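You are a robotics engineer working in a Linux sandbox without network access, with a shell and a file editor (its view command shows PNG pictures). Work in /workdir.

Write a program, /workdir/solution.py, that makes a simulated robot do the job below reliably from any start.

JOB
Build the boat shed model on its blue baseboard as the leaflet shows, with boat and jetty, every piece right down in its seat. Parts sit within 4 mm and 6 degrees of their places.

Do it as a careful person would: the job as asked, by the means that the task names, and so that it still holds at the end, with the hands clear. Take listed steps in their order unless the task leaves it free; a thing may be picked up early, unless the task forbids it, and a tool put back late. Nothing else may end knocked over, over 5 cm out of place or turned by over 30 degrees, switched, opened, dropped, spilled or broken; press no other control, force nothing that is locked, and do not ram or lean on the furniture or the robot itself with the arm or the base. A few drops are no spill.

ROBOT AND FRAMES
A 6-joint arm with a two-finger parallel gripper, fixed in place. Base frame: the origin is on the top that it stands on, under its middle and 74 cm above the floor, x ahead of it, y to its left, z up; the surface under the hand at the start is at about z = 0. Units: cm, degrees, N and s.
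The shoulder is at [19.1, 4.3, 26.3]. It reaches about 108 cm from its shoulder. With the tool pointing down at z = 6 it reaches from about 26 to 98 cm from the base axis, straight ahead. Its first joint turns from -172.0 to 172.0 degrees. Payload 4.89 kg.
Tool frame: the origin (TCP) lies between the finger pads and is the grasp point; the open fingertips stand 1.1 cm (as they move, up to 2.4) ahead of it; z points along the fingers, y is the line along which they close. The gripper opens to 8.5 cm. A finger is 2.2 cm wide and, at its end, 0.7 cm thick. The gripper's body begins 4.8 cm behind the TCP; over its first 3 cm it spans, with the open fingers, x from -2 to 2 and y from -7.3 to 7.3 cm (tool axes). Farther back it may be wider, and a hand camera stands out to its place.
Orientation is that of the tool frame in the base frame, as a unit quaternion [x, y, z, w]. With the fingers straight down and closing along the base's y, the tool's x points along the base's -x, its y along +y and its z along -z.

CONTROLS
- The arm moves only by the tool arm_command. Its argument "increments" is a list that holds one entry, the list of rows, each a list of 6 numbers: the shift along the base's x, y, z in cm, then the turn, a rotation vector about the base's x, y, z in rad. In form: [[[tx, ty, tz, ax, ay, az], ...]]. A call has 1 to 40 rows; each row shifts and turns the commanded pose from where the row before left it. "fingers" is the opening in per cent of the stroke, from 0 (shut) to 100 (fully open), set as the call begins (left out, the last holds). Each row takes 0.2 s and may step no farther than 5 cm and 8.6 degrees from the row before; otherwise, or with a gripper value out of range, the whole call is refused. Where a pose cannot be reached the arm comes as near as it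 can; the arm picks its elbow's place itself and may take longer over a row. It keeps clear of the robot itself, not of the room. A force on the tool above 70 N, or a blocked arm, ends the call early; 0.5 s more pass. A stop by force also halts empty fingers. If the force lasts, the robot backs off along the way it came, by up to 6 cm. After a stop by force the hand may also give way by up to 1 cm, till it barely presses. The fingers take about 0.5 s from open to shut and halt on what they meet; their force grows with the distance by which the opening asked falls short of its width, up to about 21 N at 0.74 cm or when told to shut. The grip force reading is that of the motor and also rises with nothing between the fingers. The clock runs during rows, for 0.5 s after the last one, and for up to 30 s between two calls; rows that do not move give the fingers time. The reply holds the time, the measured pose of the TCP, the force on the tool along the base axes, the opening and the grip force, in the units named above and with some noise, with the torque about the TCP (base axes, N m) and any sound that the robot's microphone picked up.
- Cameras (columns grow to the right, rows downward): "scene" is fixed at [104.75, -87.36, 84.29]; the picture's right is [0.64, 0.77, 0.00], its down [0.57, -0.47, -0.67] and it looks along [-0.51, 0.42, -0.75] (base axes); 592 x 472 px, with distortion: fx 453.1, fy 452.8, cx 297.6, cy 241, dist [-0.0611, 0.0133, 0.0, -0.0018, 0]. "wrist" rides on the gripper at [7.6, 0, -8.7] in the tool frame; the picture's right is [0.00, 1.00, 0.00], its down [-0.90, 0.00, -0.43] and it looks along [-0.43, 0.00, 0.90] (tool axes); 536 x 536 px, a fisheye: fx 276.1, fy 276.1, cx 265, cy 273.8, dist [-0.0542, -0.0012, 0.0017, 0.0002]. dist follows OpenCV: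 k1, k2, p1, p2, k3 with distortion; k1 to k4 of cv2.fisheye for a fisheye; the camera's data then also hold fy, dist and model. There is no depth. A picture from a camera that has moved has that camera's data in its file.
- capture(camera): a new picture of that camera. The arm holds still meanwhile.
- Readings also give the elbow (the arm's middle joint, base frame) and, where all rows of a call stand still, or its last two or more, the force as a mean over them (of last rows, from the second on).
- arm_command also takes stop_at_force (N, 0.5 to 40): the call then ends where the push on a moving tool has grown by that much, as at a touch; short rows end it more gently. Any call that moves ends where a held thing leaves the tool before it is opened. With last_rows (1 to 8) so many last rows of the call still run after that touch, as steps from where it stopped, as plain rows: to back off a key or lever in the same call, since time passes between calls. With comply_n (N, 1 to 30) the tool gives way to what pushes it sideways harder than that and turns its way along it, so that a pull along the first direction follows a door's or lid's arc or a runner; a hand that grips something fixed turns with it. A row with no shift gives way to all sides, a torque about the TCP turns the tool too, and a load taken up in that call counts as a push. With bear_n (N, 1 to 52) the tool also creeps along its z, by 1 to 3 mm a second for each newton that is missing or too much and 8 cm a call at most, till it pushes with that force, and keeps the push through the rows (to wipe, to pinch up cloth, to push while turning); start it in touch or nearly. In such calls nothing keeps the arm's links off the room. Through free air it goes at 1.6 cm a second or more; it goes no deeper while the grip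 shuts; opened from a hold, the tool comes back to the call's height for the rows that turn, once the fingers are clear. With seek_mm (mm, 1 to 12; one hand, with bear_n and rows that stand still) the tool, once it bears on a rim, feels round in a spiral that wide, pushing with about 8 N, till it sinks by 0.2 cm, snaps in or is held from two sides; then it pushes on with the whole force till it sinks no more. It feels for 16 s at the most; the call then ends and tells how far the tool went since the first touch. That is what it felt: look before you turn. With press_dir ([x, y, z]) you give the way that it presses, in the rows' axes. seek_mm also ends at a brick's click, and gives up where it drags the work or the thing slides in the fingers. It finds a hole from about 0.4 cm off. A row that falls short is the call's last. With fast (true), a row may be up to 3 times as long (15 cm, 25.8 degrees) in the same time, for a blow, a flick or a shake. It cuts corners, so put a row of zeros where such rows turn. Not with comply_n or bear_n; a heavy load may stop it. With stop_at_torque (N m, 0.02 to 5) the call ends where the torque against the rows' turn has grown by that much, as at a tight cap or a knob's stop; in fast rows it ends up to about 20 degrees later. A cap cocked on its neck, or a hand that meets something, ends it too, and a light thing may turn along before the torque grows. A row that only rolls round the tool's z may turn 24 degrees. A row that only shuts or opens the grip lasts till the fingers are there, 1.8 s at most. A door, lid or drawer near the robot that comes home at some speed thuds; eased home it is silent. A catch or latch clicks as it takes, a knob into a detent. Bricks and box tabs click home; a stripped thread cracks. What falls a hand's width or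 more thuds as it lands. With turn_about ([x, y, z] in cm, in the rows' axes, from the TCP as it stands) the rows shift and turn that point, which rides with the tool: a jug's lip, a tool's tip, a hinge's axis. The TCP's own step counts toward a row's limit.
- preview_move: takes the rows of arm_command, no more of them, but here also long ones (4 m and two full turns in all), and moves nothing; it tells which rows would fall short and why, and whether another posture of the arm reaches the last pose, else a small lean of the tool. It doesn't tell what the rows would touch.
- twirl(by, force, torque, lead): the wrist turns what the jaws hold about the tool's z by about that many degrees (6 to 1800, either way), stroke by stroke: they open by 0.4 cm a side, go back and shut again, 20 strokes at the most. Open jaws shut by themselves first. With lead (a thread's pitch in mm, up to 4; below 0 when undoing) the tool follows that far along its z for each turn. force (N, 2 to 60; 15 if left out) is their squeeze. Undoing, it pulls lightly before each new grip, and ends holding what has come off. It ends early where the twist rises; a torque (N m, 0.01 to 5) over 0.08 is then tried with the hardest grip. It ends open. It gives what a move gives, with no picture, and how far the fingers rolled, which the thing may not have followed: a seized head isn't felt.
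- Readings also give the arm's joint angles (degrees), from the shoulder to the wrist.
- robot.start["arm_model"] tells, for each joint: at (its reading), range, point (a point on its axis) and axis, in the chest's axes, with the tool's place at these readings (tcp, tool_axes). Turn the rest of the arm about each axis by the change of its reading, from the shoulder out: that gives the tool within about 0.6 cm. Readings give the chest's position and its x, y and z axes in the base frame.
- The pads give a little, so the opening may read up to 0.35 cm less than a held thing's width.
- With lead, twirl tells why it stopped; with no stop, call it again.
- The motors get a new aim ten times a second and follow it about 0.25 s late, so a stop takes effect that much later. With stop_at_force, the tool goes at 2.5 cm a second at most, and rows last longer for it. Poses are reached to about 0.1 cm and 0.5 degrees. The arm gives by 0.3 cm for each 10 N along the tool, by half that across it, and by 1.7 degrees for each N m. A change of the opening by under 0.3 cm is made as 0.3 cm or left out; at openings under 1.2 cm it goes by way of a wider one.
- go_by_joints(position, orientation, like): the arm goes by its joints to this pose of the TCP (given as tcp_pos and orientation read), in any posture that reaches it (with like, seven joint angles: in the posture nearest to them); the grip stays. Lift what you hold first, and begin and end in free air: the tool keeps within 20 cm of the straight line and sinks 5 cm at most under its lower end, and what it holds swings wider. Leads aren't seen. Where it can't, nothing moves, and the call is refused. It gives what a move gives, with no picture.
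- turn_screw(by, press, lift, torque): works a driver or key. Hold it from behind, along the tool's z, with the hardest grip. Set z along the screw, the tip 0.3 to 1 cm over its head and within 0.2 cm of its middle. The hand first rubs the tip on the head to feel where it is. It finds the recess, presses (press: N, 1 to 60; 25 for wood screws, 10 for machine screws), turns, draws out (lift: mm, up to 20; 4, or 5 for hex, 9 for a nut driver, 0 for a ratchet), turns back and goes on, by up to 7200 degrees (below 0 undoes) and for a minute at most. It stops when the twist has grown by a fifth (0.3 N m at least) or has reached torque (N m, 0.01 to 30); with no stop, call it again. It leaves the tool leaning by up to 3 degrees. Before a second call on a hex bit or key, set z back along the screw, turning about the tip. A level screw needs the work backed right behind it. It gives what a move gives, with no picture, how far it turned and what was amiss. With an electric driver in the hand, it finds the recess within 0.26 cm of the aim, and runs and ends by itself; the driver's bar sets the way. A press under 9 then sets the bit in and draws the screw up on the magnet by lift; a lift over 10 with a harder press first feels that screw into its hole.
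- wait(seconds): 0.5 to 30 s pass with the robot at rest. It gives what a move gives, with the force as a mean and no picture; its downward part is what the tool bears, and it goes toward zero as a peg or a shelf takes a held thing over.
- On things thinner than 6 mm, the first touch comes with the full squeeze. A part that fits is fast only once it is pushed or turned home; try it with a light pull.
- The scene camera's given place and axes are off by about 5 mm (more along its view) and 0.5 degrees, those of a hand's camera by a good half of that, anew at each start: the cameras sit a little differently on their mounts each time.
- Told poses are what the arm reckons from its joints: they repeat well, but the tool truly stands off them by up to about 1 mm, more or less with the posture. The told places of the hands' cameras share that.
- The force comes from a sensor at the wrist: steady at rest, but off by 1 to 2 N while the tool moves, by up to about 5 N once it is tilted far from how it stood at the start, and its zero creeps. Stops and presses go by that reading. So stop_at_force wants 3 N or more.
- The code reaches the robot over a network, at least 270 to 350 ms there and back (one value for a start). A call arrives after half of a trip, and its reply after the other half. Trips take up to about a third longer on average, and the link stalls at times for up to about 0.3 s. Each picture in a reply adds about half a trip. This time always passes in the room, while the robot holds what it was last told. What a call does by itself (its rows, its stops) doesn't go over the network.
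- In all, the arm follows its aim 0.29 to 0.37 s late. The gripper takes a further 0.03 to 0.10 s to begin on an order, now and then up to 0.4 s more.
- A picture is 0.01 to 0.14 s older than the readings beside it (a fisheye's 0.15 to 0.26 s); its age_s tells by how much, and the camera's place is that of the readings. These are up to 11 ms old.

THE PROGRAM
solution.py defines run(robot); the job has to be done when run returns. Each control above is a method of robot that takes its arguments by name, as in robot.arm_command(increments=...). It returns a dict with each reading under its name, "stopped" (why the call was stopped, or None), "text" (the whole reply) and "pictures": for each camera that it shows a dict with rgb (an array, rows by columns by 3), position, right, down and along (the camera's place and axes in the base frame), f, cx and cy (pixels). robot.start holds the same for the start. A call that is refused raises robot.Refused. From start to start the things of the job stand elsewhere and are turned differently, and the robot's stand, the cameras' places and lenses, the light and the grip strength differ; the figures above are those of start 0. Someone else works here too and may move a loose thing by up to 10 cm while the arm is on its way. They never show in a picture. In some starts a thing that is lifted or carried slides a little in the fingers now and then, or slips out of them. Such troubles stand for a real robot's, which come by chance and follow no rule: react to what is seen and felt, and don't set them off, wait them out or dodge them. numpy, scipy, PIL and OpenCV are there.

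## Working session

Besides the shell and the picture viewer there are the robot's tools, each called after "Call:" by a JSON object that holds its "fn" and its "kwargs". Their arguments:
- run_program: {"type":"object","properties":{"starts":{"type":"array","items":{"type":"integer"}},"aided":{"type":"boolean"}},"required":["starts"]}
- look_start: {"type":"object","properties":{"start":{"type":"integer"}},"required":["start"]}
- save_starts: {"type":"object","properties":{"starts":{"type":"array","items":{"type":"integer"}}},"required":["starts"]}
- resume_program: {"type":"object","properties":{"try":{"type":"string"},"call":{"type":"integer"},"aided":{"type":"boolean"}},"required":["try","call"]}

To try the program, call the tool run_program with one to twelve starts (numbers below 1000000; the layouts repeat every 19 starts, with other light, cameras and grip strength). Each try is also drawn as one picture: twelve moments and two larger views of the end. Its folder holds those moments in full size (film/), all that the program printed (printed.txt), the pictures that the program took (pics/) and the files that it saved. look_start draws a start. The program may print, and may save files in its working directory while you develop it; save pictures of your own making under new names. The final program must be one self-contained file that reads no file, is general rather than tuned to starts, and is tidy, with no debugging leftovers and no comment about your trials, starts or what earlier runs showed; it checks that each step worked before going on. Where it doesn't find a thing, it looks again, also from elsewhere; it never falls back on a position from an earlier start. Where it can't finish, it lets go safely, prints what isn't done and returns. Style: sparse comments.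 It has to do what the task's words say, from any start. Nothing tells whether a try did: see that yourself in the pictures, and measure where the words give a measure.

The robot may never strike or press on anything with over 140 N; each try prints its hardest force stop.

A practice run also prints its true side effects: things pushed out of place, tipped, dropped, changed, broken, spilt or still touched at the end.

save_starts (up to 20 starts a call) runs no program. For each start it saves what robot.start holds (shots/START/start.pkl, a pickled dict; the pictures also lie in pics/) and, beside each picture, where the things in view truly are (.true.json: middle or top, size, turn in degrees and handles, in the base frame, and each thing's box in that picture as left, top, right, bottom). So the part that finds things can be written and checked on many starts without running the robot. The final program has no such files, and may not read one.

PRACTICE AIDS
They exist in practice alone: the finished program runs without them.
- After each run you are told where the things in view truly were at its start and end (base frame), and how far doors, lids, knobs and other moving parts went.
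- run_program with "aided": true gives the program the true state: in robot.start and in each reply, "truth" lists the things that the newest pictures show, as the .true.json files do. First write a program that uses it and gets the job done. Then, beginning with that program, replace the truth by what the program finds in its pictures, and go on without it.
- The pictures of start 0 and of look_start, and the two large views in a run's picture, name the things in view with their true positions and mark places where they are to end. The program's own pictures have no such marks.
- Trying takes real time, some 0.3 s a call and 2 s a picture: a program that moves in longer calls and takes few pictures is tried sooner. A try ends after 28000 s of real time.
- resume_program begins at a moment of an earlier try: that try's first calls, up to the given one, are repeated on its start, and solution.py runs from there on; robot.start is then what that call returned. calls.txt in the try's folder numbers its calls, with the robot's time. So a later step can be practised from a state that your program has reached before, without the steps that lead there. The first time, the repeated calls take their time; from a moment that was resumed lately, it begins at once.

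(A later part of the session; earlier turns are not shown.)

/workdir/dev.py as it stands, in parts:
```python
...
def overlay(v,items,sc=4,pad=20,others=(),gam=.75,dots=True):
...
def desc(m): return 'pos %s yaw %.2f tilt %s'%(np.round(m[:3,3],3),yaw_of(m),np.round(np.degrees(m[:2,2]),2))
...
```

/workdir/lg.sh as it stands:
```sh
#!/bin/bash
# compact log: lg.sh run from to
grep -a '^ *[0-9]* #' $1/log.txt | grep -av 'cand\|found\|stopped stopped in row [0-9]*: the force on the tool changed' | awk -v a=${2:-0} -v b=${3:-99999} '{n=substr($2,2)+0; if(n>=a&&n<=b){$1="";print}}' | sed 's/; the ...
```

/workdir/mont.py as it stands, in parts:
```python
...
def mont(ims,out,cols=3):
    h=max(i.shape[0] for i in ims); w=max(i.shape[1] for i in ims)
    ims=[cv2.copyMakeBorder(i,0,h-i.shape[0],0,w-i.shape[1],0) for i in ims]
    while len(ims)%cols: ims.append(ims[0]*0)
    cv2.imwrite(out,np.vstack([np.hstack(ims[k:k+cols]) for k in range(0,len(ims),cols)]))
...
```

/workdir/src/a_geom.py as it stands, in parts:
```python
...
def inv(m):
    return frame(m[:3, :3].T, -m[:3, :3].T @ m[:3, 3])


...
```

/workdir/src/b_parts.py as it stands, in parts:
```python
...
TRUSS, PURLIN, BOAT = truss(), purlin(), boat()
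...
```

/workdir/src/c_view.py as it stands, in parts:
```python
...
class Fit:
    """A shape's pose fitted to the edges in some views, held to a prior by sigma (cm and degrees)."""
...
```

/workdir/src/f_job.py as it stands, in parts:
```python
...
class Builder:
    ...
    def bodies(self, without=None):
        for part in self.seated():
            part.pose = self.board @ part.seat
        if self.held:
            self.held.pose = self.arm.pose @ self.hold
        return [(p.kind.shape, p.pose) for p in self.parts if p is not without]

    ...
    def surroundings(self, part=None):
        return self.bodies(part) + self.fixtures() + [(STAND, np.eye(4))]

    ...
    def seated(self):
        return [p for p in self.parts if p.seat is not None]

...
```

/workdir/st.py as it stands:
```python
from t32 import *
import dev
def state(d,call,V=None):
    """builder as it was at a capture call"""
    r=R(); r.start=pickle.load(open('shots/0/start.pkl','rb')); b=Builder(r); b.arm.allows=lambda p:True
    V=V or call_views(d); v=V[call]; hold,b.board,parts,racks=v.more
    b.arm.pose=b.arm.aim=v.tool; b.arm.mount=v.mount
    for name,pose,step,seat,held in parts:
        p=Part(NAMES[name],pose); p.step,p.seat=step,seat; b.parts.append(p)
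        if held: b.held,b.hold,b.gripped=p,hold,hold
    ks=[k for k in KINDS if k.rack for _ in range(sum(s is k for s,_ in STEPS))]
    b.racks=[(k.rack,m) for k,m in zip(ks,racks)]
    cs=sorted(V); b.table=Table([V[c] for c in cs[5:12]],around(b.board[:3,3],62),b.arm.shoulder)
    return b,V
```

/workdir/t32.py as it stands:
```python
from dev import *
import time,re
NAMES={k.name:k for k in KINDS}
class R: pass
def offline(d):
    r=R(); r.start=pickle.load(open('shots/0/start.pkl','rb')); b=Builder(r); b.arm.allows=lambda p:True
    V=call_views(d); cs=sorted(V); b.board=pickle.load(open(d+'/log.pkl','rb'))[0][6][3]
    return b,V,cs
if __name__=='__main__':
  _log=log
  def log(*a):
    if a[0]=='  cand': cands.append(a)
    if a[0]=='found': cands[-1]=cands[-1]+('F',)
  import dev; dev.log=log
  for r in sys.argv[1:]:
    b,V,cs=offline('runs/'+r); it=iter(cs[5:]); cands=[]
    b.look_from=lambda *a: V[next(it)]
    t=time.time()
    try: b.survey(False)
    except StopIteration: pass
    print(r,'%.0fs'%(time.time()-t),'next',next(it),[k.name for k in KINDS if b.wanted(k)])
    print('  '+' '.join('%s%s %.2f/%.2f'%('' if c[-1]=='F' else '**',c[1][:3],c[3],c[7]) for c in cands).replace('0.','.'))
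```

Call:
{"fn": "run_program", "kwargs": {"starts": [42,43,44,45,46,47,48,49,50,51,52,53], "aided": true}}

```text
start 42: the program ran to its end; ended at 1133 s after 534 calls; force stops 0; side effects: none; picture: runs/017_start42/film.png
truly, at the start (base frame, cm): boat shed baseboard middle [35.3, -51.2, 1.9], turned 131.0 degrees; model post middle [52.6, -75.0, 6.2], turned 135.0 degrees; model post middle [49.2, -71.7, 6.2], turned 135.0 degrees; model post middle [45.9, -68.4, 6.2], turned 135.0 degrees; model post middle [56.0, -71.6, 6.2], turned 135.0 degrees; model post middle [52.6, -68.3, 6.2], turned 135.0 degrees; model post middle [49.3, -65.0, 6.2], turned 135.0 degrees; model window wall middle [65.8, -55.1, 4.7], turned 135.0 degrees; model window wall middle [62.2, -58.7, 4.7], turned 135.0 degrees; model door wall middle [58.7, -62.2, 4.7], turned 135.0 degrees; model rowing boat middle [63.3, -79.8, 1.2], turned 19.0 degrees; model jetty middle [80.6, -68.7, 1.9], turned -42.0 degrees; model wall beam middle [51.1, -34.1, 0.6], turned 133.0 degrees; model wall beam middle [47.2, -37.0, 0.6], turned 137.0 degrees; model roof truss middle [19.5, -35.0, 3.8], turned 135.0 degrees; model roof truss middle [15.6, -31.1, 3.8], turned 135.0 degrees
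truly, at the end (base frame, cm): boat shed baseboard middle [35.3, -51.2, 1.9], turned 131.0 degrees; model post middle [31.3, -41.4, 6.8], turned 131.0 degrees; model post middle [44.5, -56.4, 6.8], turned 41.0 degrees; model post middle [28.9, -56.8, 6.8], turned 131.0 degrees; model post middle [37.9, -48.9, 6.8], turned -139.0 degrees; model post middle [22.3, -49.3, 6.8], turned 131.0 degrees; model post middle [35.5, -64.4, 6.8], turned 131.0 degrees; model window wall middle [25.6, -53.1, 6.0], turned 131.0 degrees; model window wall middle [32.2, -60.6, 6.0], turned 131.0 degrees; model door wall middle [40.0, -60.4, 6.0], turned 41.0 degrees; model rowing boat middle [31.2, -50.3, 4.2], turned 131.0 degrees; model jetty middle [36.8, -41.7, 2.9], turned -49.0 degrees; model wall beam middle [37.9, -49.0, 11.1], turned 131.0 degrees; model wall beam middle [28.9, -56.9, 11.1], turned 131.0 degrees; model roof truss middle [40.0, -60.4, 15.0], turned 131.0 degrees; model roof truss middle [33.4, -52.9, 15.0], turned 131.0 degrees
The boat shed is built.

start 43: the program ran to its end; ended at 4194 s after 1998 calls; force stops 0; side effects: none; picture: runs/017_start43/film.png
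truly, at the start (base frame, cm): boat shed baseboard middle [32.2, -48.2, 1.9], turned 132.0 degrees; model post middle [52.6, -75.0, 6.2], turned 135.0 degrees; model post middle [49.2, -71.7, 6.2], turned 135.0 degrees; model post middle [45.9, -68.4, 6.2], turned 135.0 degrees; model post middle [56.0, -71.6, 6.2], turned 135.0 degrees; model post middle [52.6, -68.3, 6.2], turned 135.0 degrees; model post middle [49.3, -65.0, 6.2], turned 135.0 degrees; model window wall middle [65.8, -55.1, 4.7], turned 135.0 degrees; model window wall middle [62.2, -58.7, 4.7], turned 135.0 degrees; model door wall middle [58.7, -62.2, 4.7], turned 135.0 degrees; model rowing boat middle [60.6, -87.6, 1.2], turned -148.0 degrees; model jetty middle [77.3, -65.2, 1.9], turned 59.0 degrees; model wall beam middle [56.5, -41.1, 0.6], turned 136.0 degrees; model wall beam middle [49.7, -41.3, 0.6], turned 129.0 degrees; model roof truss middle [19.5, -35.0, 3.8], turned 135.0 degrees; model roof truss middle [15.6, -31.1, 3.8], turned 135.0 degrees
truly, at the end (base frame, cm): boat shed baseboard middle [32.2, -48.2, 1.9], turned 132.0 degrees; model post middle [28.0, -38.4, 6.8], turned 133.0 degrees; model post middle [41.5, -53.2, 6.8], turned 42.0 degrees; model post middle [25.8, -53.9, 6.8], turned 132.0 degrees; model post middle [34.8, -45.8, 6.8], turned 133.0 degrees; model post middle [19.1, -46.5, 6.8], turned -48.0 degrees; model post middle [32.6, -61.3, 6.8], turned 132.0 degrees; model window wall middle [22.6, -50.2, 6.0], turned 133.0 degrees; model window wall middle [29.3, -57.6, 6.0], turned 133.0 degrees; model door wall middle [37.1, -57.2, 6.0], turned 42.0 degrees; model rowing boat middle [28.0, -47.4, 4.2], turned 133.0 degrees; model jetty middle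 [33.4, -38.6, 2.9], turned 132.0 degrees; model wall beam middle [34.8, -45.8, 11.1], turned 132.0 degrees; model wall beam middle [25.8, -53.9, 11.1], turned 132.0 degrees; model roof truss middle [37.5, -57.1, 15.5], turned 134.0 degrees; model roof truss middle [30.7, -50.0, 15.1], turned 137.0 degrees
#83 the boat was drawn nearer
#561 the purlin is not down in its seat
#829 the purlin slipped out of the fingers
#1102 the purlin slipped out of the fingers
#1321 the purlin slipped out of the fingers
#1444 the purlin is not where it was
#1645 the purlin is not where it was
#1662 the purlin is not where it was
#1934 the purlin is not where it was
#1952 the purlin is not where it was
#1969 the purlin is not where it was
#1995 the purlin slipped out of the fingers
Stopped: the purlin slipped out of the fingers.
Not in place: purlin (1)

start 44: the program ran to its end; ended at 1101 s after 504 calls; force stops 0; side effects: none; picture: runs/017_start44/film.png
truly, at the start (base frame, cm): boat shed baseboard middle [38.0, -50.8, 1.9], turned 131.0 degrees; model post middle [52.5, -75.0, 6.2], turned 135.0 degrees; model post middle [49.2, -71.7, 6.2], turned 135.0 degrees; model post middle [45.9, -68.4, 6.2], turned 135.0 degrees; model post middle [55.9, -71.6, 6.2], turned 135.0 degrees; model post middle [52.6, -68.3, 6.2], turned 135.0 degrees; model post middle [49.3, -65.0, 6.2], turned 135.0 degrees; model window wall middle [65.8, -55.2, 4.7], turned 135.0 degrees; model window wall middle [62.2, -58.7, 4.7], turned 135.0 degrees; model door wall middle [58.7, -62.2, 4.7], turned 135.0 degrees; model rowing boat middle [49.8, -84.6, 1.2], turned -29.0 degrees; model jetty middle [70.3, -71.6, 1.9], turned -131.0 degrees; model wall beam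 middle [48.8, -38.4, 0.6], turned 129.0 degrees; model wall beam middle [46.7, -24.6, 0.6], turned 136.0 degrees; model roof truss middle [19.4, -35.0, 3.8], turned 135.0 degrees; model roof truss middle [15.6, -31.1, 3.8], turned 135.0 degrees
truly, at the end (base frame, cm): boat shed baseboard middle [38.0, -50.8, 1.9], turned 131.0 degrees; model post middle [34.1, -40.9, 6.8], turned 131.0 degrees; model post middle [47.1, -56.1, 6.8], turned 40.0 degrees; model post middle [31.5, -56.4, 6.8], turned 131.0 degrees; model post middle [25.0, -48.8, 6.8], turned 131.0 degrees; model post middle [38.0, -63.9, 6.8], turned 130.0 degrees; model window wall middle [28.3, -52.5, 6.0], turned 130.0 degrees; model window wall middle [34.8, -60.2, 6.0], turned 130.0 degrees; model door wall middle [42.6, -60.0, 6.0], turned 41.0 degrees; model rowing boat middle [33.8, -49.8, 4.2], turned 131.0 degrees; model jetty middle [39.5, -41.3, 2.9], turned -50.0 degrees; model wall beam middle [31.5, -56.4, 11.1], turned 131.0 degrees; model wall beam middle [40.6, -48.5, 11.1], turned 131.0 degrees; model roof truss middle [42.6, -60.0, 15.0], turned 131.0 degrees; model roof truss middle [36.1, -52.4, 15.0], turned 131.0 degrees; model roof truss middle [29.6, -44.9, 15.0], turned 131.0 degrees
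#417 there is no clear way for the hand
The boat shed is built.

start 45: the program ran to its end; ended at 1175 s after 546 calls; force stops 0; side effects: none; picture: runs/017_start45/film.png
truly, at the start (base frame, cm): boat shed baseboard middle [34.1, -50.4, 1.9], turned 140.0 degrees; model post middle [52.6, -75.0, 6.2], turned 135.0 degrees; model post middle [49.2, -71.7, 6.2], turned 135.0 degrees; model post middle [45.9, -68.4, 6.2], turned 135.0 degrees; model post middle [56.0, -71.6, 6.2], turned 135.0 degrees; model post middle [52.6, -68.3, 6.2], turned 135.0 degrees; model post middle [49.3, -65.0, 6.2], turned 135.0 degrees; model window wall middle [65.8, -55.1, 4.7], turned 135.0 degrees; model window wall middle [62.2, -58.7, 4.7], turned 135.0 degrees; model door wall middle [58.7, -62.2, 4.7], turned 135.0 degrees; model rowing boat middle [61.0, -88.6, 1.2], turned -120.0 degrees; model jetty middle [79.3, -74.4, 1.9], turned 111.0 degrees; model wall beam middle [65.5, -45.6, 0.6], turned -36.0 degrees; model wall beam middle [44.1, -36.5, 0.6], turned -36.0 degrees; model roof truss middle [19.5, -35.0, 3.8], turned 135.0 degrees; model roof truss middle [15.6, -31.1, 3.8], turned 135.0 degrees
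truly, at the end (base frame, cm): boat shed baseboard middle [34.1, -50.4, 1.9], turned 140.0 degrees; model post middle [28.7, -41.3, 6.8], turned 140.0 degrees; model post middle [44.0, -54.1, 6.8], turned 50.0 degrees; model post middle [28.7, -56.9, 6.8], turned 140.0 degrees; model post middle [36.4, -47.7, 6.8], turned 140.0 degrees; model post middle [21.0, -50.5, 6.8], turned 141.0 degrees; model post middle [36.4, -63.3, 6.8], turned 140.0 degrees; model window wall middle [24.8, -53.7, 6.0], turned 140.0 degrees; model window wall middle [32.5, -60.1, 6.0], turned 140.0 degrees; model door wall middle [40.2, -58.7, 6.0], turned 50.0 degrees; model rowing boat middle [29.9, -50.1, 4.2], turned 140.0 degrees; model jetty middle [34.1, -40.7, 2.9], turned 140.0 degrees; model wall beam middle [36.3, -47.7, 11.1], turned -40.0 degrees; model wall beam middle [28.6, -56.9, 11.1], turned -40.0 degrees; model roof truss middle [40.2, -58.7, 15.0], turned 140.0 degrees; model roof truss middle [32.5, -52.3, 15.0], turned 140.0 degrees
#83 the boat was drawn nearer
The boat shed is built.

start 46: the program ran to its end; ended at 1513 s after 708 calls; force stops 0; side effects: none; picture: runs/017_start46/film.png
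truly, at the start (base frame, cm): boat shed baseboard middle [34.6, -49.6, 1.9], turned 130.0 degrees; model post middle [52.6, -75.0, 6.2], turned 135.0 degrees; model post middle [49.2, -71.7, 6.2], turned 135.0 degrees; model post middle [45.9, -68.4, 6.2], turned 135.0 degrees; model post middle [56.0, -71.6, 6.2], turned 135.0 degrees; model post middle [52.6, -68.3, 6.2], turned 135.0 degrees; model post middle [49.3, -65.0, 6.2], turned 135.0 degrees; model window wall middle [65.8, -55.1, 4.7], turned 135.0 degrees; model window wall middle [62.2, -58.7, 4.7], turned 135.0 degrees; model door wall middle [58.7, -62.2, 4.7], turned 135.0 degrees; model rowing boat middle [35.1, -83.6, 1.2], turned -113.0 degrees; model jetty middle [72.6, -67.7, 1.9], turned -180.0 degrees; model wall beam middle [49.0, -30.1, 0.6], turned 133.0 degrees; model wall beam middle [46.0, -36.9, 0.6], turned 140.0 degrees; model roof truss middle [19.5, -35.0, 3.8], turned 135.0 degrees; model roof truss middle [15.6, -31.1, 3.8], turned 135.0 degrees
truly, at the end (base frame, cm): boat shed baseboard middle [34.6, -49.6, 1.9], turned 130.0 degrees; model post middle [30.8, -39.7, 6.8], turned 131.0 degrees; model post middle [43.8, -54.9, 6.8], turned 40.0 degrees; model post middle [28.1, -55.1, 6.8], turned 130.0 degrees; model post middle [37.3, -47.3, 6.8], turned 130.0 degrees; model post middle [21.6, -47.5, 6.8], turned 130.0 degrees; model post middle [34.6, -62.7, 6.8], turned 130.0 degrees; model window wall middle [24.9, -51.3, 6.0], turned 131.0 degrees; model window wall middle [31.4, -58.9, 6.0], turned 130.0 degrees; model door wall middle [39.2, -58.8, 6.0], turned 40.0 degrees; model rowing boat middle [30.5, -48.6, 4.2], turned 130.0 degrees; model jetty middle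 [36.2, -40.1, 2.9], turned 130.0 degrees; model wall beam middle [37.3, -47.3, 11.1], turned 130.0 degrees; model wall beam middle [28.1, -55.1, 11.1], turned 131.0 degrees; model roof truss middle [39.2, -58.8, 15.0], turned 131.0 degrees; model roof truss middle [32.7, -51.2, 15.0], turned 131.0 degrees
#239 the post slipped out of the fingers
#329 the beam is not where it was
#496 the purlin lies where the hand cannot take it
#517 the purlin lies where the hand cannot take it
#538 the purlin lies where the hand cannot take it
#559 the purlin lies where the hand cannot take it
#580 the purlin lies where the hand cannot take it
#601 the purlin lies where the hand cannot take it
#622 the purlin lies where the hand cannot take it
#643 the purlin lies where the hand cannot take it
#664 the purlin lies where the hand cannot take it
#685 the purlin lies where the hand cannot take it
#706 the purlin lies where the hand cannot take it
Stopped: the purlin lies where the hand cannot take it.
Not in place: purlin (2)

start 47: the program ran to its end; ended at 1272 s after 592 calls; force stops 0; side effects: none; picture: runs/017_start47/film.png
truly, at the start (base frame, cm): boat shed baseboard middle [34.9, -49.8, 1.9], turned 143.0 degrees; model post middle [52.6, -75.0, 6.2], turned 135.0 degrees; model post middle [49.2, -71.7, 6.2], turned 135.0 degrees; model post middle [45.9, -68.4, 6.2], turned 135.0 degrees; model post middle [56.0, -71.6, 6.2], turned 135.0 degrees; model post middle [52.6, -68.3, 6.2], turned 135.0 degrees; model post middle [49.3, -65.0, 6.2], turned 135.0 degrees; model window wall middle [65.8, -55.1, 4.7], turned 135.0 degrees; model window wall middle [62.2, -58.7, 4.7], turned 135.0 degrees; model door wall middle [58.7, -62.2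, 4.7], turned 135.0 degrees; model rowing boat middle [70.8, -82.7, 1.2], turned -43.0 degrees; model jetty middle [75.6, -70.7, 1.9], turned 33.0 degrees; model wall beam middle [55.8, -39.0, 0.6], turned 138.0 degrees; model wall beam middle [45.1, -36.5, 0.6], turned 134.0 degrees; model roof truss middle [19.5, -35.0, 3.8], turned 135.0 degrees; model roof truss middle [15.6, -31.1, 3.8], turned 135.0 degrees
truly, at the end (base frame, cm): boat shed baseboard middle [34.9, -49.8, 1.9], turned 143.0 degrees; model post middle [29.0, -41.0, 6.8], turned 143.0 degrees; model post middle [45.0, -53.0, 6.8], turned 53.0 degrees; model post middle [29.8, -56.6, 6.8], turned 143.0 degrees; model post middle [37.0, -47.0, 6.8], turned 143.0 degrees; model post middle [21.8, -50.5, 6.8], turned -37.0 degrees; model post middle [37.8, -62.6, 6.8], turned 143.0 degrees; model window wall middle [25.8, -53.6, 6.0], turned 143.0 degrees; model window wall middle [33.8, -59.6, 6.0], turned 143.0 degrees; model door wall middle [41.4, -57.8, 6.0], turned 53.0 degrees; model rowing boat middle [30.7, -49.7, 4.2], turned 143.0 degrees; model jetty middle [34.4, -40.2, 2.9], turned -37.0 degrees; model wall beam middle [37.0, -47.0, 11.1], turned 143.0 degrees; model wall beam middle [29.7, -56.6, 11.1], turned 143.0 degrees; model roof truss middle [41.4, -57.8, 15.0], turned 143.0 degrees; model roof truss middle [33.3, -51.8, 15.0], turned 143.0 degrees
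#472 the purlin is not down in its seat
The boat shed is built.

start 48: the program ran to its end; ended at 1264 s after 597 calls; force stops 0; side effects: none; picture: runs/017_start48/film.png
truly, at the start (base frame, cm): boat shed baseboard middle [35.2, -48.4, 1.9], turned 133.0 degrees; model post middle [52.6, -75.0, 6.2], turned 135.0 degrees; model post middle [49.2, -71.7, 6.2], turned 135.0 degrees; model post middle [45.9, -68.4, 6.2], turned 135.0 degrees; model post middle [56.0, -71.6, 6.2], turned 135.0 degrees; model post middle [52.6, -68.3, 6.2], turned 135.0 degrees; model post middle [49.3, -65.0, 6.2], turned 135.0 degrees; model window wall middle [65.8, -55.1, 4.7], turned 135.0 degrees; model window wall middle [62.2, -58.7, 4.7], turned 135.0 degrees; model door wall middle [58.7, -62.2, 4.7], turned 135.0 degrees; model rowing boat middle [61.2, -84.2, 1.2], turned -170.0 degrees; model jetty middle [71.7, -69.7, 1.9], turned 136.0 degrees; model wall beam middle [54.7, -37.6, 0.6], turned 128.0 degrees; model wall beam middle [48.9, -41.5, 0.6], turned 128.0 degrees; model roof truss middle [19.5, -35.0, 3.8], turned 135.0 degrees; model roof truss middle [15.6, -31.1, 3.8], turned 135.0 degrees
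truly, at the end (base frame, cm): boat shed baseboard middle [35.2, -48.4, 1.9], turned 133.0 degrees; model post middle [30.8, -38.7, 6.8], turned 133.0 degrees; model post middle [44.6, -53.3, 6.8], turned 43.0 degrees; model post middle [29.0, -54.3, 6.8], turned 133.0 degrees; model post middle [37.7, -46.0, 6.8], turned -137.0 degrees; model post middle [22.1, -47.0, 6.8], turned 133.0 degrees; model window wall middle [25.6, -50.6, 6.0], turned 134.0 degrees; model window wall middle [32.4, -57.9, 6.0], turned 133.0 degrees; model door wall middle [40.2, -57.4, 6.0], turned 43.0 degrees; model rowing boat middle [31.0, -47.7, 4.2], turned 133.0 degrees; model jetty middle [36.3, -38.8, 2.9], turned 133.0 degrees; model wall beam middle [37.7, -46.0, 11.1], turned 133.0 degrees; model wall beam middle [28.9, -54.3, 11.1], turned 133.0 degrees; model roof truss middle [40.2, -57.4, 15.0], turned 133.0 degrees; model roof truss middle [33.3, -50.2, 15.0], turned 134.0 degrees; model roof truss middle [26.5, -42.9, 15.0], turned 133.0 degrees
#536 the purlin is not where it was
The boat shed is built.

start 49: the program ran to its end; ended at 1255 s after 565 calls; force stops 0; side effects: none; picture: runs/017_start49/film.png
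truly, at the start (base frame, cm): boat shed baseboard middle [32.5, -48.9, 1.9], turned 139.0 degrees; model post middle [52.6, -75.0, 6.2], turned 135.0 degrees; model post middle [49.2, -71.7, 6.2], turned 135.0 degrees; model post middle [45.9, -68.4, 6.2], turned 135.0 degrees; model post middle [56.0, -71.6, 6.2], turned 135.0 degrees; model post middle [52.6, -68.3, 6.2], turned 135.0 degrees; model post middle [49.3, -65.0, 6.2], turned 135.0 degrees; model window wall middle [65.8, -55.1, 4.7], turned 135.0 degrees; model window wall middle [62.2, -58.7, 4.7], turned 135.0 degrees; model door wall middle [58.7, -62.2, 4.7], turned 135.0 degrees; model rowing boat middle [65.5, -84.4, 1.2], turned -62.0 degrees; model jetty middle [75.8, -74.6, 1.9], turned 72.0 degrees; model wall beam middle [50.6, -31.4, 0.6], turned 134.0 degrees; model wall beam middle [45.3, -40.6, 0.6], turned 134.0 degrees; model roof truss middle [19.5, -35.0, 3.8], turned 135.0 degrees; model roof truss middle [15.6, -31.1, 3.8], turned 135.0 degrees
truly, at the end (base frame, cm): boat shed baseboard middle [32.5, -48.9, 1.9], turned 139.0 degrees; model post middle [27.2, -39.7, 6.8], turned 139.0 degrees; model post middle [42.4, -52.8, 6.8], turned 49.0 degrees; model post middle [26.9, -55.3, 6.8], turned 139.0 degrees; model post middle [34.8, -46.3, 6.8], turned 139.0 degrees; model post middle [19.4, -48.8, 6.8], turned -41.0 degrees; model post middle [34.5, -61.9, 6.8], turned 139.0 degrees; model window wall middle [23.2, -52.1, 6.0], turned 139.0 degrees; model window wall middle [30.7, -58.6, 6.0], turned 139.0 degrees; model door wall middle [38.5, -57.3, 6.0], turned 49.0 degrees; model rowing boat middle [28.3, -48.6, 4.2], turned 139.0 degrees; model jetty middle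 [32.6, -39.3, 2.9], turned 139.0 degrees; model wall beam middle [34.8, -46.2, 11.1], turned 139.0 degrees; model wall beam middle [26.9, -55.3, 11.1], turned 139.0 degrees; model roof truss middle [38.5, -57.4, 15.0], turned 139.0 degrees; model roof truss middle [30.8, -50.8, 15.0], turned 139.0 degrees
#42 the jetty is not where it was
#102 the boat slipped out of the fingers
The boat shed is built.

start 50: the program ran to its end; ended at 1137 s after 737 calls; force stops 0; side effects: none; picture: runs/017_start50/film.png
truly, at the start (base frame, cm): boat shed baseboard middle [37.0, -51.2, 1.9], turned 124.0 degrees; model post middle [52.6, -75.0, 6.2], turned 135.0 degrees; model post middle [49.2, -71.7, 6.2], turned 135.0 degrees; model post middle [45.9, -68.4, 6.2], turned 135.0 degrees; model post middle [56.0, -71.6, 6.2], turned 135.0 degrees; model post middle [52.6, -68.3, 6.2], turned 135.0 degrees; model post middle [49.3, -65.0, 6.2], turned 135.0 degrees; model window wall middle [65.8, -55.1, 4.7], turned 135.0 degrees; model window wall middle [62.2, -58.7, 4.7], turned 135.0 degrees; model door wall middle [58.7, -62.2, 4.7], turned 135.0 degrees; model rowing boat middle [65.6, -76.8, 1.2], turned -142.0 degrees; model jetty middle [80.4, -75.3, 1.9], turned -104.0 degrees; model wall beam middle [52.5, -34.7, 0.6], turned 135.0 degrees; model wall beam middle [46.7, -34.7, 0.6], turned 138.0 degrees; model roof truss middle [19.5, -35.0, 3.8], turned 135.0 degrees; model roof truss middle [15.6, -31.1, 3.8], turned 135.0 degrees
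truly, at the end (base frame, cm): boat shed baseboard middle [37.0, -51.2, 1.9], turned 124.0 degrees; model post middle [34.3, -40.9, 6.8], turned 124.0 degrees; model post middle [45.5, -57.5, 6.8], turned 34.0 degrees; model post middle [29.9, -55.9, 6.8], turned 124.0 degrees; model post middle [39.9, -49.2, 6.8], turned 124.0 degrees; model post middle [24.4, -47.6, 6.8], turned 124.0 degrees; model post middle [35.5, -64.2, 6.8], turned 125.0 degrees; model window wall middle [27.1, -51.8, 6.0], turned 124.0 degrees; model window wall middle [32.7, -60.1, 6.0], turned 123.0 degrees; model door wall middle [40.5, -60.9, 6.0], turned 34.0 degrees; model rowing boat middle [33.0, -49.7, 4.2], turned 124.0 degrees; model jetty middle [39.7, -41.9, 2.9], turned -56.0 degrees; model wall beam middle [39.9, -49.2, 11.1], turned 124.0 degrees; model wall beam middle [30.0, -55.9, 11.1], turned 124.0 degrees; model roof truss middle [40.5, -60.9, 15.0], turned 124.0 degrees; model roof truss middle [34.9, -52.5, 15.0], turned 124.0 degrees
#123 the door wall slipped out of the fingers
#454 the truss slipped out of the fingers
#483 there is no clear way for the hand
#511 there is no clear way for the hand
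#539 there is no clear way for the hand
#567 there is no clear way for the hand
#595 there is no clear way for the hand
#623 there is no clear way for the hand
#651 there is no clear way for the hand
#679 there is no clear way for the hand
#707 there is no clear way for the hand
#735 there is no clear way for the hand
Stopped: there is no clear way for the hand.
Not in place: truss (1), purlin (3)

start 51: the program ran to its end; ended at 5335 s after 2437 calls; force stops 0; side effects: none; picture: runs/017_start51/film.png
truly, at the start (base frame, cm): boat shed baseboard middle [38.8, -50.7, 1.9], turned 132.0 degrees; model post middle [52.6, -75.0, 6.2], turned 135.0 degrees; model post middle [49.2, -71.7, 6.2], turned 135.0 degrees; model post middle [45.9, -68.4, 6.2], turned 135.0 degrees; model post middle [56.0, -71.6, 6.2], turned 135.0 degrees; model post middle [52.6, -68.3, 6.2], turned 135.0 degrees; model post middle [49.3, -65.0, 6.2], turned 135.0 degrees; model window wall middle [65.8, -55.1, 4.7], turned 135.0 degrees; model window wall middle [62.2, -58.7, 4.7], turned 135.0 degrees; model door wall middle [58.7, -62.2, 4.7], turned 135.0 degrees; model rowing boat middle [67.4, -83.2, 1.2], turned 55.0 degrees; model jetty middle [74.4, -69.0, 1.9], turned 124.0 degrees; model wall beam middle [51.0, -34.0, 0.6], turned 129.0 degrees; model wall beam middle [47.1, -37.7, 0.6], turned 135.0 degrees; model roof truss middle [19.5, -35.0, 3.8], turned 135.0 degrees; model roof truss middle [15.6, -31.1, 3.8], turned 135.0 degrees
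truly, at the end (base frame, cm): boat shed baseboard middle [38.8, -50.7, 1.9], turned 132.0 degrees; model post middle [34.8, -40.9, 6.8], turned 132.0 degrees; model post middle [48.1, -55.8, 6.8], turned 41.0 degrees; model post middle [32.5, -56.4, 6.8], turned 132.0 degrees; model post middle [41.4, -48.4, 6.8], turned -138.0 degrees; model post middle [25.8, -48.9, 6.8], turned 131.0 degrees; model post middle [39.1, -63.8, 6.8], turned 131.0 degrees; model window wall middle [29.2, -52.6, 6.0], turned 132.0 degrees; model window wall middle [35.8, -60.1, 6.0], turned 132.0 degrees; model door wall middle [43.6, -59.8, 6.0], turned 42.0 degrees; model rowing boat middle [34.7, -49.8, 4.2], turned 132.0 degrees; model jetty middle [40.3, -41.2, 2.9], turned 132.0 degrees; model wall beam middle [41.5, -48.4, 11.1], turned 131.0 degrees; model wall beam middle [32.5, -56.4, 11.1], turned 132.0 degrees; model roof truss middle [43.6, -59.8, 15.0], turned 132.0 degrees; model roof truss middle [37.0, -52.3, 15.0], turned 132.0 degrees
#67 the boat was drawn nearer
#88 the boat was drawn nearer
#108 the boat was drawn nearer
#128 the boat was drawn nearer
#149 the boat was drawn nearer
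#173 the boat was drawn nearer
#635 the purlin is not down in its seat
#701 the purlin is not where it was
#721 the purlin is not where it was
#741 the purlin is not where it was
Stopped: it took too many moves.
Not in place: purlin (1)

start 52: the program ran to its end; ended at 1515 s after 809 calls; force stops 0; side effects: none; picture: runs/017_start52/film.png
truly, at the start (base frame, cm): boat shed baseboard middle [38.6, -50.5, 1.9], turned 135.0 degrees; model post middle [52.5, -75.0, 6.2], turned 135.0 degrees; model post middle [49.2, -71.7, 6.2], turned 135.0 degrees; model post middle [45.9, -68.4, 6.2], turned 135.0 degrees; model post middle [55.9, -71.6, 6.2], turned 135.0 degrees; model post middle [52.6, -68.3, 6.2], turned 135.0 degrees; model post middle [49.3, -65.0, 6.2], turned 135.0 degrees; model window wall middle [65.8, -55.2, 4.7], turned 135.0 degrees; model window wall middle [62.2, -58.7, 4.7], turned 135.0 degrees; model door wall middle [58.7, -62.2, 4.7], turned 135.0 degrees; model rowing boat middle [63.9, -82.7, 1.2], turned 107.0 degrees; model jetty middle [73.7, -76.3, 1.9], turned -14.0 degrees; model wall beam middle [52.5, -37.1, 0.6], turned 131.0 degrees; model wall beam middle [45.8, -37.1, 0.6], turned 135.0 degrees; model roof truss middle [19.4, -35.0, 3.8], turned 135.0 degrees; model roof truss middle [15.6, -31.1, 3.8], turned 135.0 degrees
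truly, at the end (base frame, cm): boat shed baseboard middle [38.6, -50.5, 1.9], turned 135.0 degrees; model post middle [33.9, -41.0, 6.8], turned 136.0 degrees; model post middle [48.2, -55.1, 6.8], turned 45.0 degrees; model post middle [41.1, -48.1, 6.8], turned -135.0 degrees; model post middle [25.5, -49.5, 6.8], turned 135.0 degrees; model window wall middle [29.1, -53.1, 6.0], turned 136.0 degrees; model window wall middle [36.2, -60.1, 6.0], turned 135.0 degrees; model door wall middle [44.0, -59.3, 6.0], turned 45.0 degrees; model rowing boat middle [34.4, -49.9, 4.2], turned 135.0 degrees; model jetty middle [39.4, -40.9, 2.9], turned 135.0 degrees; model wall beam middle [41.1, -48.1, 11.1], turned 135.0 degrees; model wall beam middle [32.6, -56.6, 11.1], turned 135.0 degrees; model roof truss middle [43.9, -59.3, 15.0], turned 135.0 degrees; model roof truss middle [36.8, -52.3, 15.0], turned 135.0 degrees; model roof truss middle [29.7, -45.3, 15.0], turned 135.0 degrees; model roof beam middle [36.8, -52.3, 18.0], turned -44.0 degrees
#162 the window wall slipped out of the fingers
#583 the purlin is not down in its seat
#671 the purlin is not where it was
#687 there is no clear way for the hand
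#702 there is no clear way for the hand
#717 there is no clear way for the hand
#732 there is no clear way for the hand
#747 there is no clear way for the hand
#762 there is no clear way for the hand
#777 there is no clear way for the hand
#792 there is no clear way for the hand
#807 there is no clear way for the hand
Stopped: there is no clear way for the hand.
Not in place: purlin (1)

start 53: the program ran to its end; ended at 1508 s after 676 calls; force stops 0; side effects: none; picture: runs/017_start53/film.png
truly, at the start (base frame, cm): boat shed baseboard middle [32.0, -49.7, 1.9], turned 134.0 degrees; model post middle [52.5, -75.0, 6.2], turned 135.0 degrees; model post middle [49.2, -71.7, 6.2], turned 135.0 degrees; model post middle [45.9, -68.4, 6.2], turned 135.0 degrees; model post middle [55.9, -71.6, 6.2], turned 135.0 degrees; model post middle [52.6, -68.3, 6.2], turned 135.0 degrees; model post middle [49.3, -65.0, 6.2], turned 135.0 degrees; model window wall middle [65.8, -55.2, 4.7], turned 135.0 degrees; model window wall middle [62.2, -58.7, 4.7], turned 135.0 degrees; model door wall middle [58.7, -62.2, 4.7], turned 135.0 degrees; model rowing boat middle [63.1, -80.3, 1.2], turned 88.0 degrees; model jetty middle [78.4, -70.4, 1.9], turned -11.0 degrees; model wall beam middle [65.1, -45.3, 0.6], turned 134.0 degrees; model wall beam middle [51.0, -40.8, 0.6], turned 130.0 degrees; model roof truss middle [19.4, -35.0, 3.8], turned 135.0 degrees; model roof truss middle [15.6, -31.1, 3.8], turned 135.0 degrees
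truly, at the end (base frame, cm): boat shed baseboard middle [32.0, -49.7, 1.9], turned 134.0 degrees; model post middle [27.5, -40.1, 6.8], turned 135.0 degrees; model post middle [41.5, -54.4, 6.8], turned 45.0 degrees; model post middle [25.9, -55.7, 6.8], turned 134.0 degrees; model post middle [34.5, -47.3, 6.8], turned -135.0 degrees; model post middle [18.9, -48.5, 6.8], turned 134.0 degrees; model post middle [32.9, -62.8, 6.8], turned 135.0 degrees; model window wall middle [22.4, -52.1, 6.0], turned 134.0 degrees; model window wall middle [29.4, -59.2, 6.0], turned 134.0 degrees; model door wall middle [37.3, -58.6, 6.0], turned 44.0 degrees; model rowing boat middle [27.9, -49.0, 4.2], turned 135.0 degrees; model jetty middle [33.0, -40.2, 2.9], turned -46.0 degrees; model wall beam middle [34.5, -47.3, 11.1], turned 134.0 degrees; model wall beam middle [25.9, -55.7, 11.1], turned 134.0 degrees; model roof truss middle [37.2, -58.6, 15.0], turned 134.0 degrees; model roof truss middle [30.2, -51.5, 15.0], turned 134.0 degrees
#572 the purlin would not go into its seat
#592 the purlin is not down in its seat
The boat shed is built.
```

```bash
cd /workdir; cp -r src src_bak3; ./lg.sh runs/017_start43 505 562 120 | grep -av "hold \[" | tail -42
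```

```text
 #505 gripped 1.20 [1.8 0.6 1. ] [-0.06 0.03 0.10 | yaw 0.3 tilt -0.1 0.1]
 #506 insert 17 0.00
 #509 board [-0.03 0.02 -0.02 | yaw -0.1 tilt 0.0 0.0] 0.92 201 [0.9 0.93 0.96]
 #512 board [0.00 0.01 0.02 | yaw 0.0 tilt -0.0 0.0] 0.91 191 [1. 0.88 0.99]
 #515 left [0.05 0.01 1.97 0.05 0. 1.96] [1.2 0.9 0.4]
 #516 left [-0.03 0.04 0.04 -0.03 0.03 0.08] [1.7 1.3 1. ]
 #517 board [-0.00 -0.02 0.01 | yaw -0.0 tilt 0.0 -0.0] 0.99 184 [1. 0.99 1. ]
 #517 left [-0.04 0.04 0.11 -0.04 0.03 0.13] [1.7 1.3 1. ]
 #520 board [0.02 0.01 -0.02 | yaw -0.0 tilt -0.0 -0.0] 0.96 190 [1. 0.96 0.99]
 #520 sits purlin [0.03 -0.02 -0.00 | yaw 0.1 tilt 0.0 -0.0] 0.92 203 0.04
 #521 preview would fall short: row 7 (row 7: the arm would meet the robot's body; short by 3.0 cm and 0.0 degrees; no c
 #522 preview would fall short: row 4 (row 4: the arm would meet the robot's body; short by 2.8 cm and 0.0 degrees; no c
 #523 plan purlin ((-7, 0, 0.35), 180, 0, 0.0, 0.0) 3.40 True
 #526 refit purlin [0.09 -0.05 0.01 | yaw 0.0 tilt -0.0 -0.0] 0.97 216 [0.9 1. 1. 1. 1. 1. ]
 #529 refit purlin [-0.04 0.04 -0.01 | yaw -0.0 tilt 0.0 -0.0] 1.00 172 [1. 1. 1. 1. 1. 1.]
 #532 gripped 1.20 [2.2 0.9 0.7] [0.03 -0.00 0.01 | yaw 0.4 tilt 0.0 0.1]
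 #533 insert 18 0.00
 #537 board [-0.01 0.00 -0.02 | yaw 0.1 tilt -0.0 -0.0] 0.91 198 [0.92 0.92 0.92]
 #540 board [0.01 -0.02 0.02 | yaw -0.0 tilt 0.0 0.0] 0.92 187 [1. 0.89 0.94]
 #544 left [0.01 0.03 2.08 0.01 0.01 2. ] [1.4 1.3 0.6]
 #545 left [ 0. -0.02 0.04 0. -0.04 -0.01] [1.4 1.5 1.6]
 #546 board [-0.00 0.05 0.01 | yaw -0.1 tilt 0.0 -0.0] 0.84 173 [0.98 0.75 0.83]
 #546 left [-0.04 -0.03 0.01 -0.04 -0.08 -0.05] [1.4 1.5 1.6]
 #549 board [0.00 -0.02 -0.01 | yaw 0.0 tilt -0.1 -0.0] 0.87 201 [0.92 0.84 0.91]
 #549 sits purlin [0.01 0.03 -0.01 | yaw 0.1 tilt 0.3 0.0] 0.91 181 0.08
 #561 board [-0.06 -0.04 -0.02 | yaw 0.0 tilt 0.0 0.0] 0.85 235 [0.8 0.85 0.85]
 #561 board [0.01 0.07 -0.00 | yaw -0.1 tilt 0.0 -0.0] 0.99 175 [1. 0.98 1. ]
 #561 board [0.05 -0.04 0.00 | yaw 0.1 tilt -0.0 0.1] 0.82 258 [0.73 0.93 0.79]
 #561 board [-0.03 -0.04 -0.03 | yaw -0.1 tilt -0.0 -0.0] 0.97 283 [0.94 0.99 0.99]
 #561 sits purlin [0.00 -0.02 0.07 | yaw 0.1 tilt -0.0 0.3] 0.89 1168 0.07
 #561 sits purlin [-0.00 -0.07 0.07 | yaw 0.1 tilt -0.0 0.2] 0.83 1202 0.11
 #561 sits purlin [0.05 -0.09 0.27 | yaw -0.3 tilt -1.2 0.5] 0.92 989 0.51
 #561 TROUBLE the purlin is not down in its seat
```

```bash
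cd /workdir; for r in 43 47 51 52 53; do echo "== $r"; grep -a "" runs/017_start$r/log.txt | awk '/plan purlin/{f=1} f{print} /not down in its seat/{exit}' | grep -a "plan\|left\|sits purlin\|SLID\|NOT IN\|TROUBLE\|stopped" | sed 's/stopped stopped in row.*\[/stop [/' | cut -c6-100 | sed 's/  */ /g' | awk '{printf "%s\n",$0}' | head -${N:-48}; done > tmp/x.txt; grep -n "==" tmp/x.txt; sed -n '1,12p' tmp/x.txt; awk '/== 47/{f=1} /== 51/{exit} f' tmp/x.txt
```

```text
1:== 43
25:== 47
35:== 51
59:== 52
99:== 53
== 43
#466 plan purlin ((-7, 0, 0.35), 180, 0, 0.0, 0.0) 3.40 True
#489 left [ 0.05 -0.04 2.04 0.05 0.04 2. ] [1.3 1.3 0.6]
#490 stop [1.3 0.9 1.8]
#490 left [ 0.01 -0.05 0.13 0.01 0.03 0.29] [1.3 0.9 1.8]
#491 stop [1.4 1.3 1.7]
#492 left [-0.11 -0.01 -0.06 -0.11 0.08 0.24] [1.4 1.3 1.7]
#495 sits purlin [0.02 -0.02 -0.00 | yaw -0.4 tilt -0.2 0.1] 0.89 175 0.10
#496 plan purlin ((-2.6, 0, 0.35), 180, 0, 0.0, 0.0) 3.40 True
#515 left [0.05 0.01 1.97 0.05 0. 1.96] [1.2 0.9 0.4]
#516 stop [1.7 1.3 1. ]
#516 left [-0.03 0.04 0.04 -0.03 0.03 0.08] [1.7 1.3 1. ]
== 47
#436 plan purlin ((-5.5, 0, 0.35), 180, 0, 0.0, 0.0) 2.50 True
#454 left [-0.01 0.01 1.99 -0.01 0.01 2.03] [-0.5 -0.1 0.6]
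#455 stop [-0.4 0.2 2. ]
#455 left [-0.07 0.08 0.13 -0.06 0.07 0.37] [-0.4 0.2 2. ]
#456 stop [-0.4 -0.3 1.3]
#457 left [-0.02 0.04 -0.12 -0.02 0.06 0.14] [-0.4 -0.3 1.3]
#460 sits purlin [0.03 0.03 -0.01 | yaw -0.1 tilt -2.0 0.0] 0.97 162 0.36
#472 sits purlin [0.01 -0.09 0.32 | yaw -0.0 tilt -1.1 4.0] 0.89 1181 0.52
#472 TROUBLE the purlin is not down in its seat
```

```bash
cd /workdir; cat > t37.py <<'E'
from st import *
ims=[]
for d,c in (('runs/017_start43',561),('runs/017_start47',472)):
    b,V=state(d,c); cs=[k for k in sorted(V) if k<=c][-4:]; views=[V[k] for k in cs]; b.bodies()
    p=[p for p in b.seated() if p.step==16][0]
    for q in b.seated():
        if q.kind is roof_truss:
            f=Fit(views,TRUSS,q.pose,(.3,.3,.3,2,2,2),b.surroundings(q)); print('truss',desc(inv(q.pose)@f.pose),f.score)
    f=Fit(views,PURLIN,p.pose,(.3,.3,.5,3,2,2),b.surroundings(p),(.3,.3,.6,3,2,2)); print(desc(inv(p.pose)@f.pose),f.score)
    views.sort(key=lambda v:-abs((inv(p.pose)@v.pose)[1,3]))
    print([(inv(p.pose)@v.pose)[:3,3] for v in views])
    ims+=[overlay(v,[(p.kind.shape,p.pose)],760,15,b.surroundings(p),dots=False) for v in views[:2]]
mont(ims,'tmp/o.png',2)
E
python3 t37.py
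```

```text
truss pos [ 0.015 -0.056  0.007] yaw -0.18 tilt [-0.06 -0.08] 0.6920457076697673
truss pos [-0.019 -0.005  0.016] yaw 0.08 tilt [ 0.03 -0.1 ] 0.8125606178862512
truss pos [-0.005 -0.016 -0.001] yaw -0.17 tilt [-0.11 -0.2 ] 0.8049296528323834
pos [ 0.071 -0.069  0.25 ] yaw -0.32 tilt [-1.34  1.32] 0.9199779234785856
[array([-8.287, 19.363, 22.342]), array([12.35 , 15.159, 22.374]), array([ 6.977, -6.012, 22.313]), array([-13.088,   0.159,  22.362])]
truss pos [-0.047 -0.064 -0.02 ] yaw -0.30 tilt [ 0.17 -0.06] 0.829084729279797
truss pos [-0.075  0.023  0.03 ] yaw -0.08 tilt [ 0.14 -0.09] 0.845981975644305
truss pos [-0.072 -0.005  0.057] yaw 0.03 tilt [ 0.12 -0.29] 0.835062009467346
pos [-0.001 -0.141  0.29 ] yaw -0.06 tilt [-1.08  4.18] 0.888163623439892
[array([-6.231, 20.437, 22.229]), array([13.505, 13.174, 22.239]), array([ 4.958, -6.902, 22.283]), array([-13.963,   2.224,  22.233])]
```

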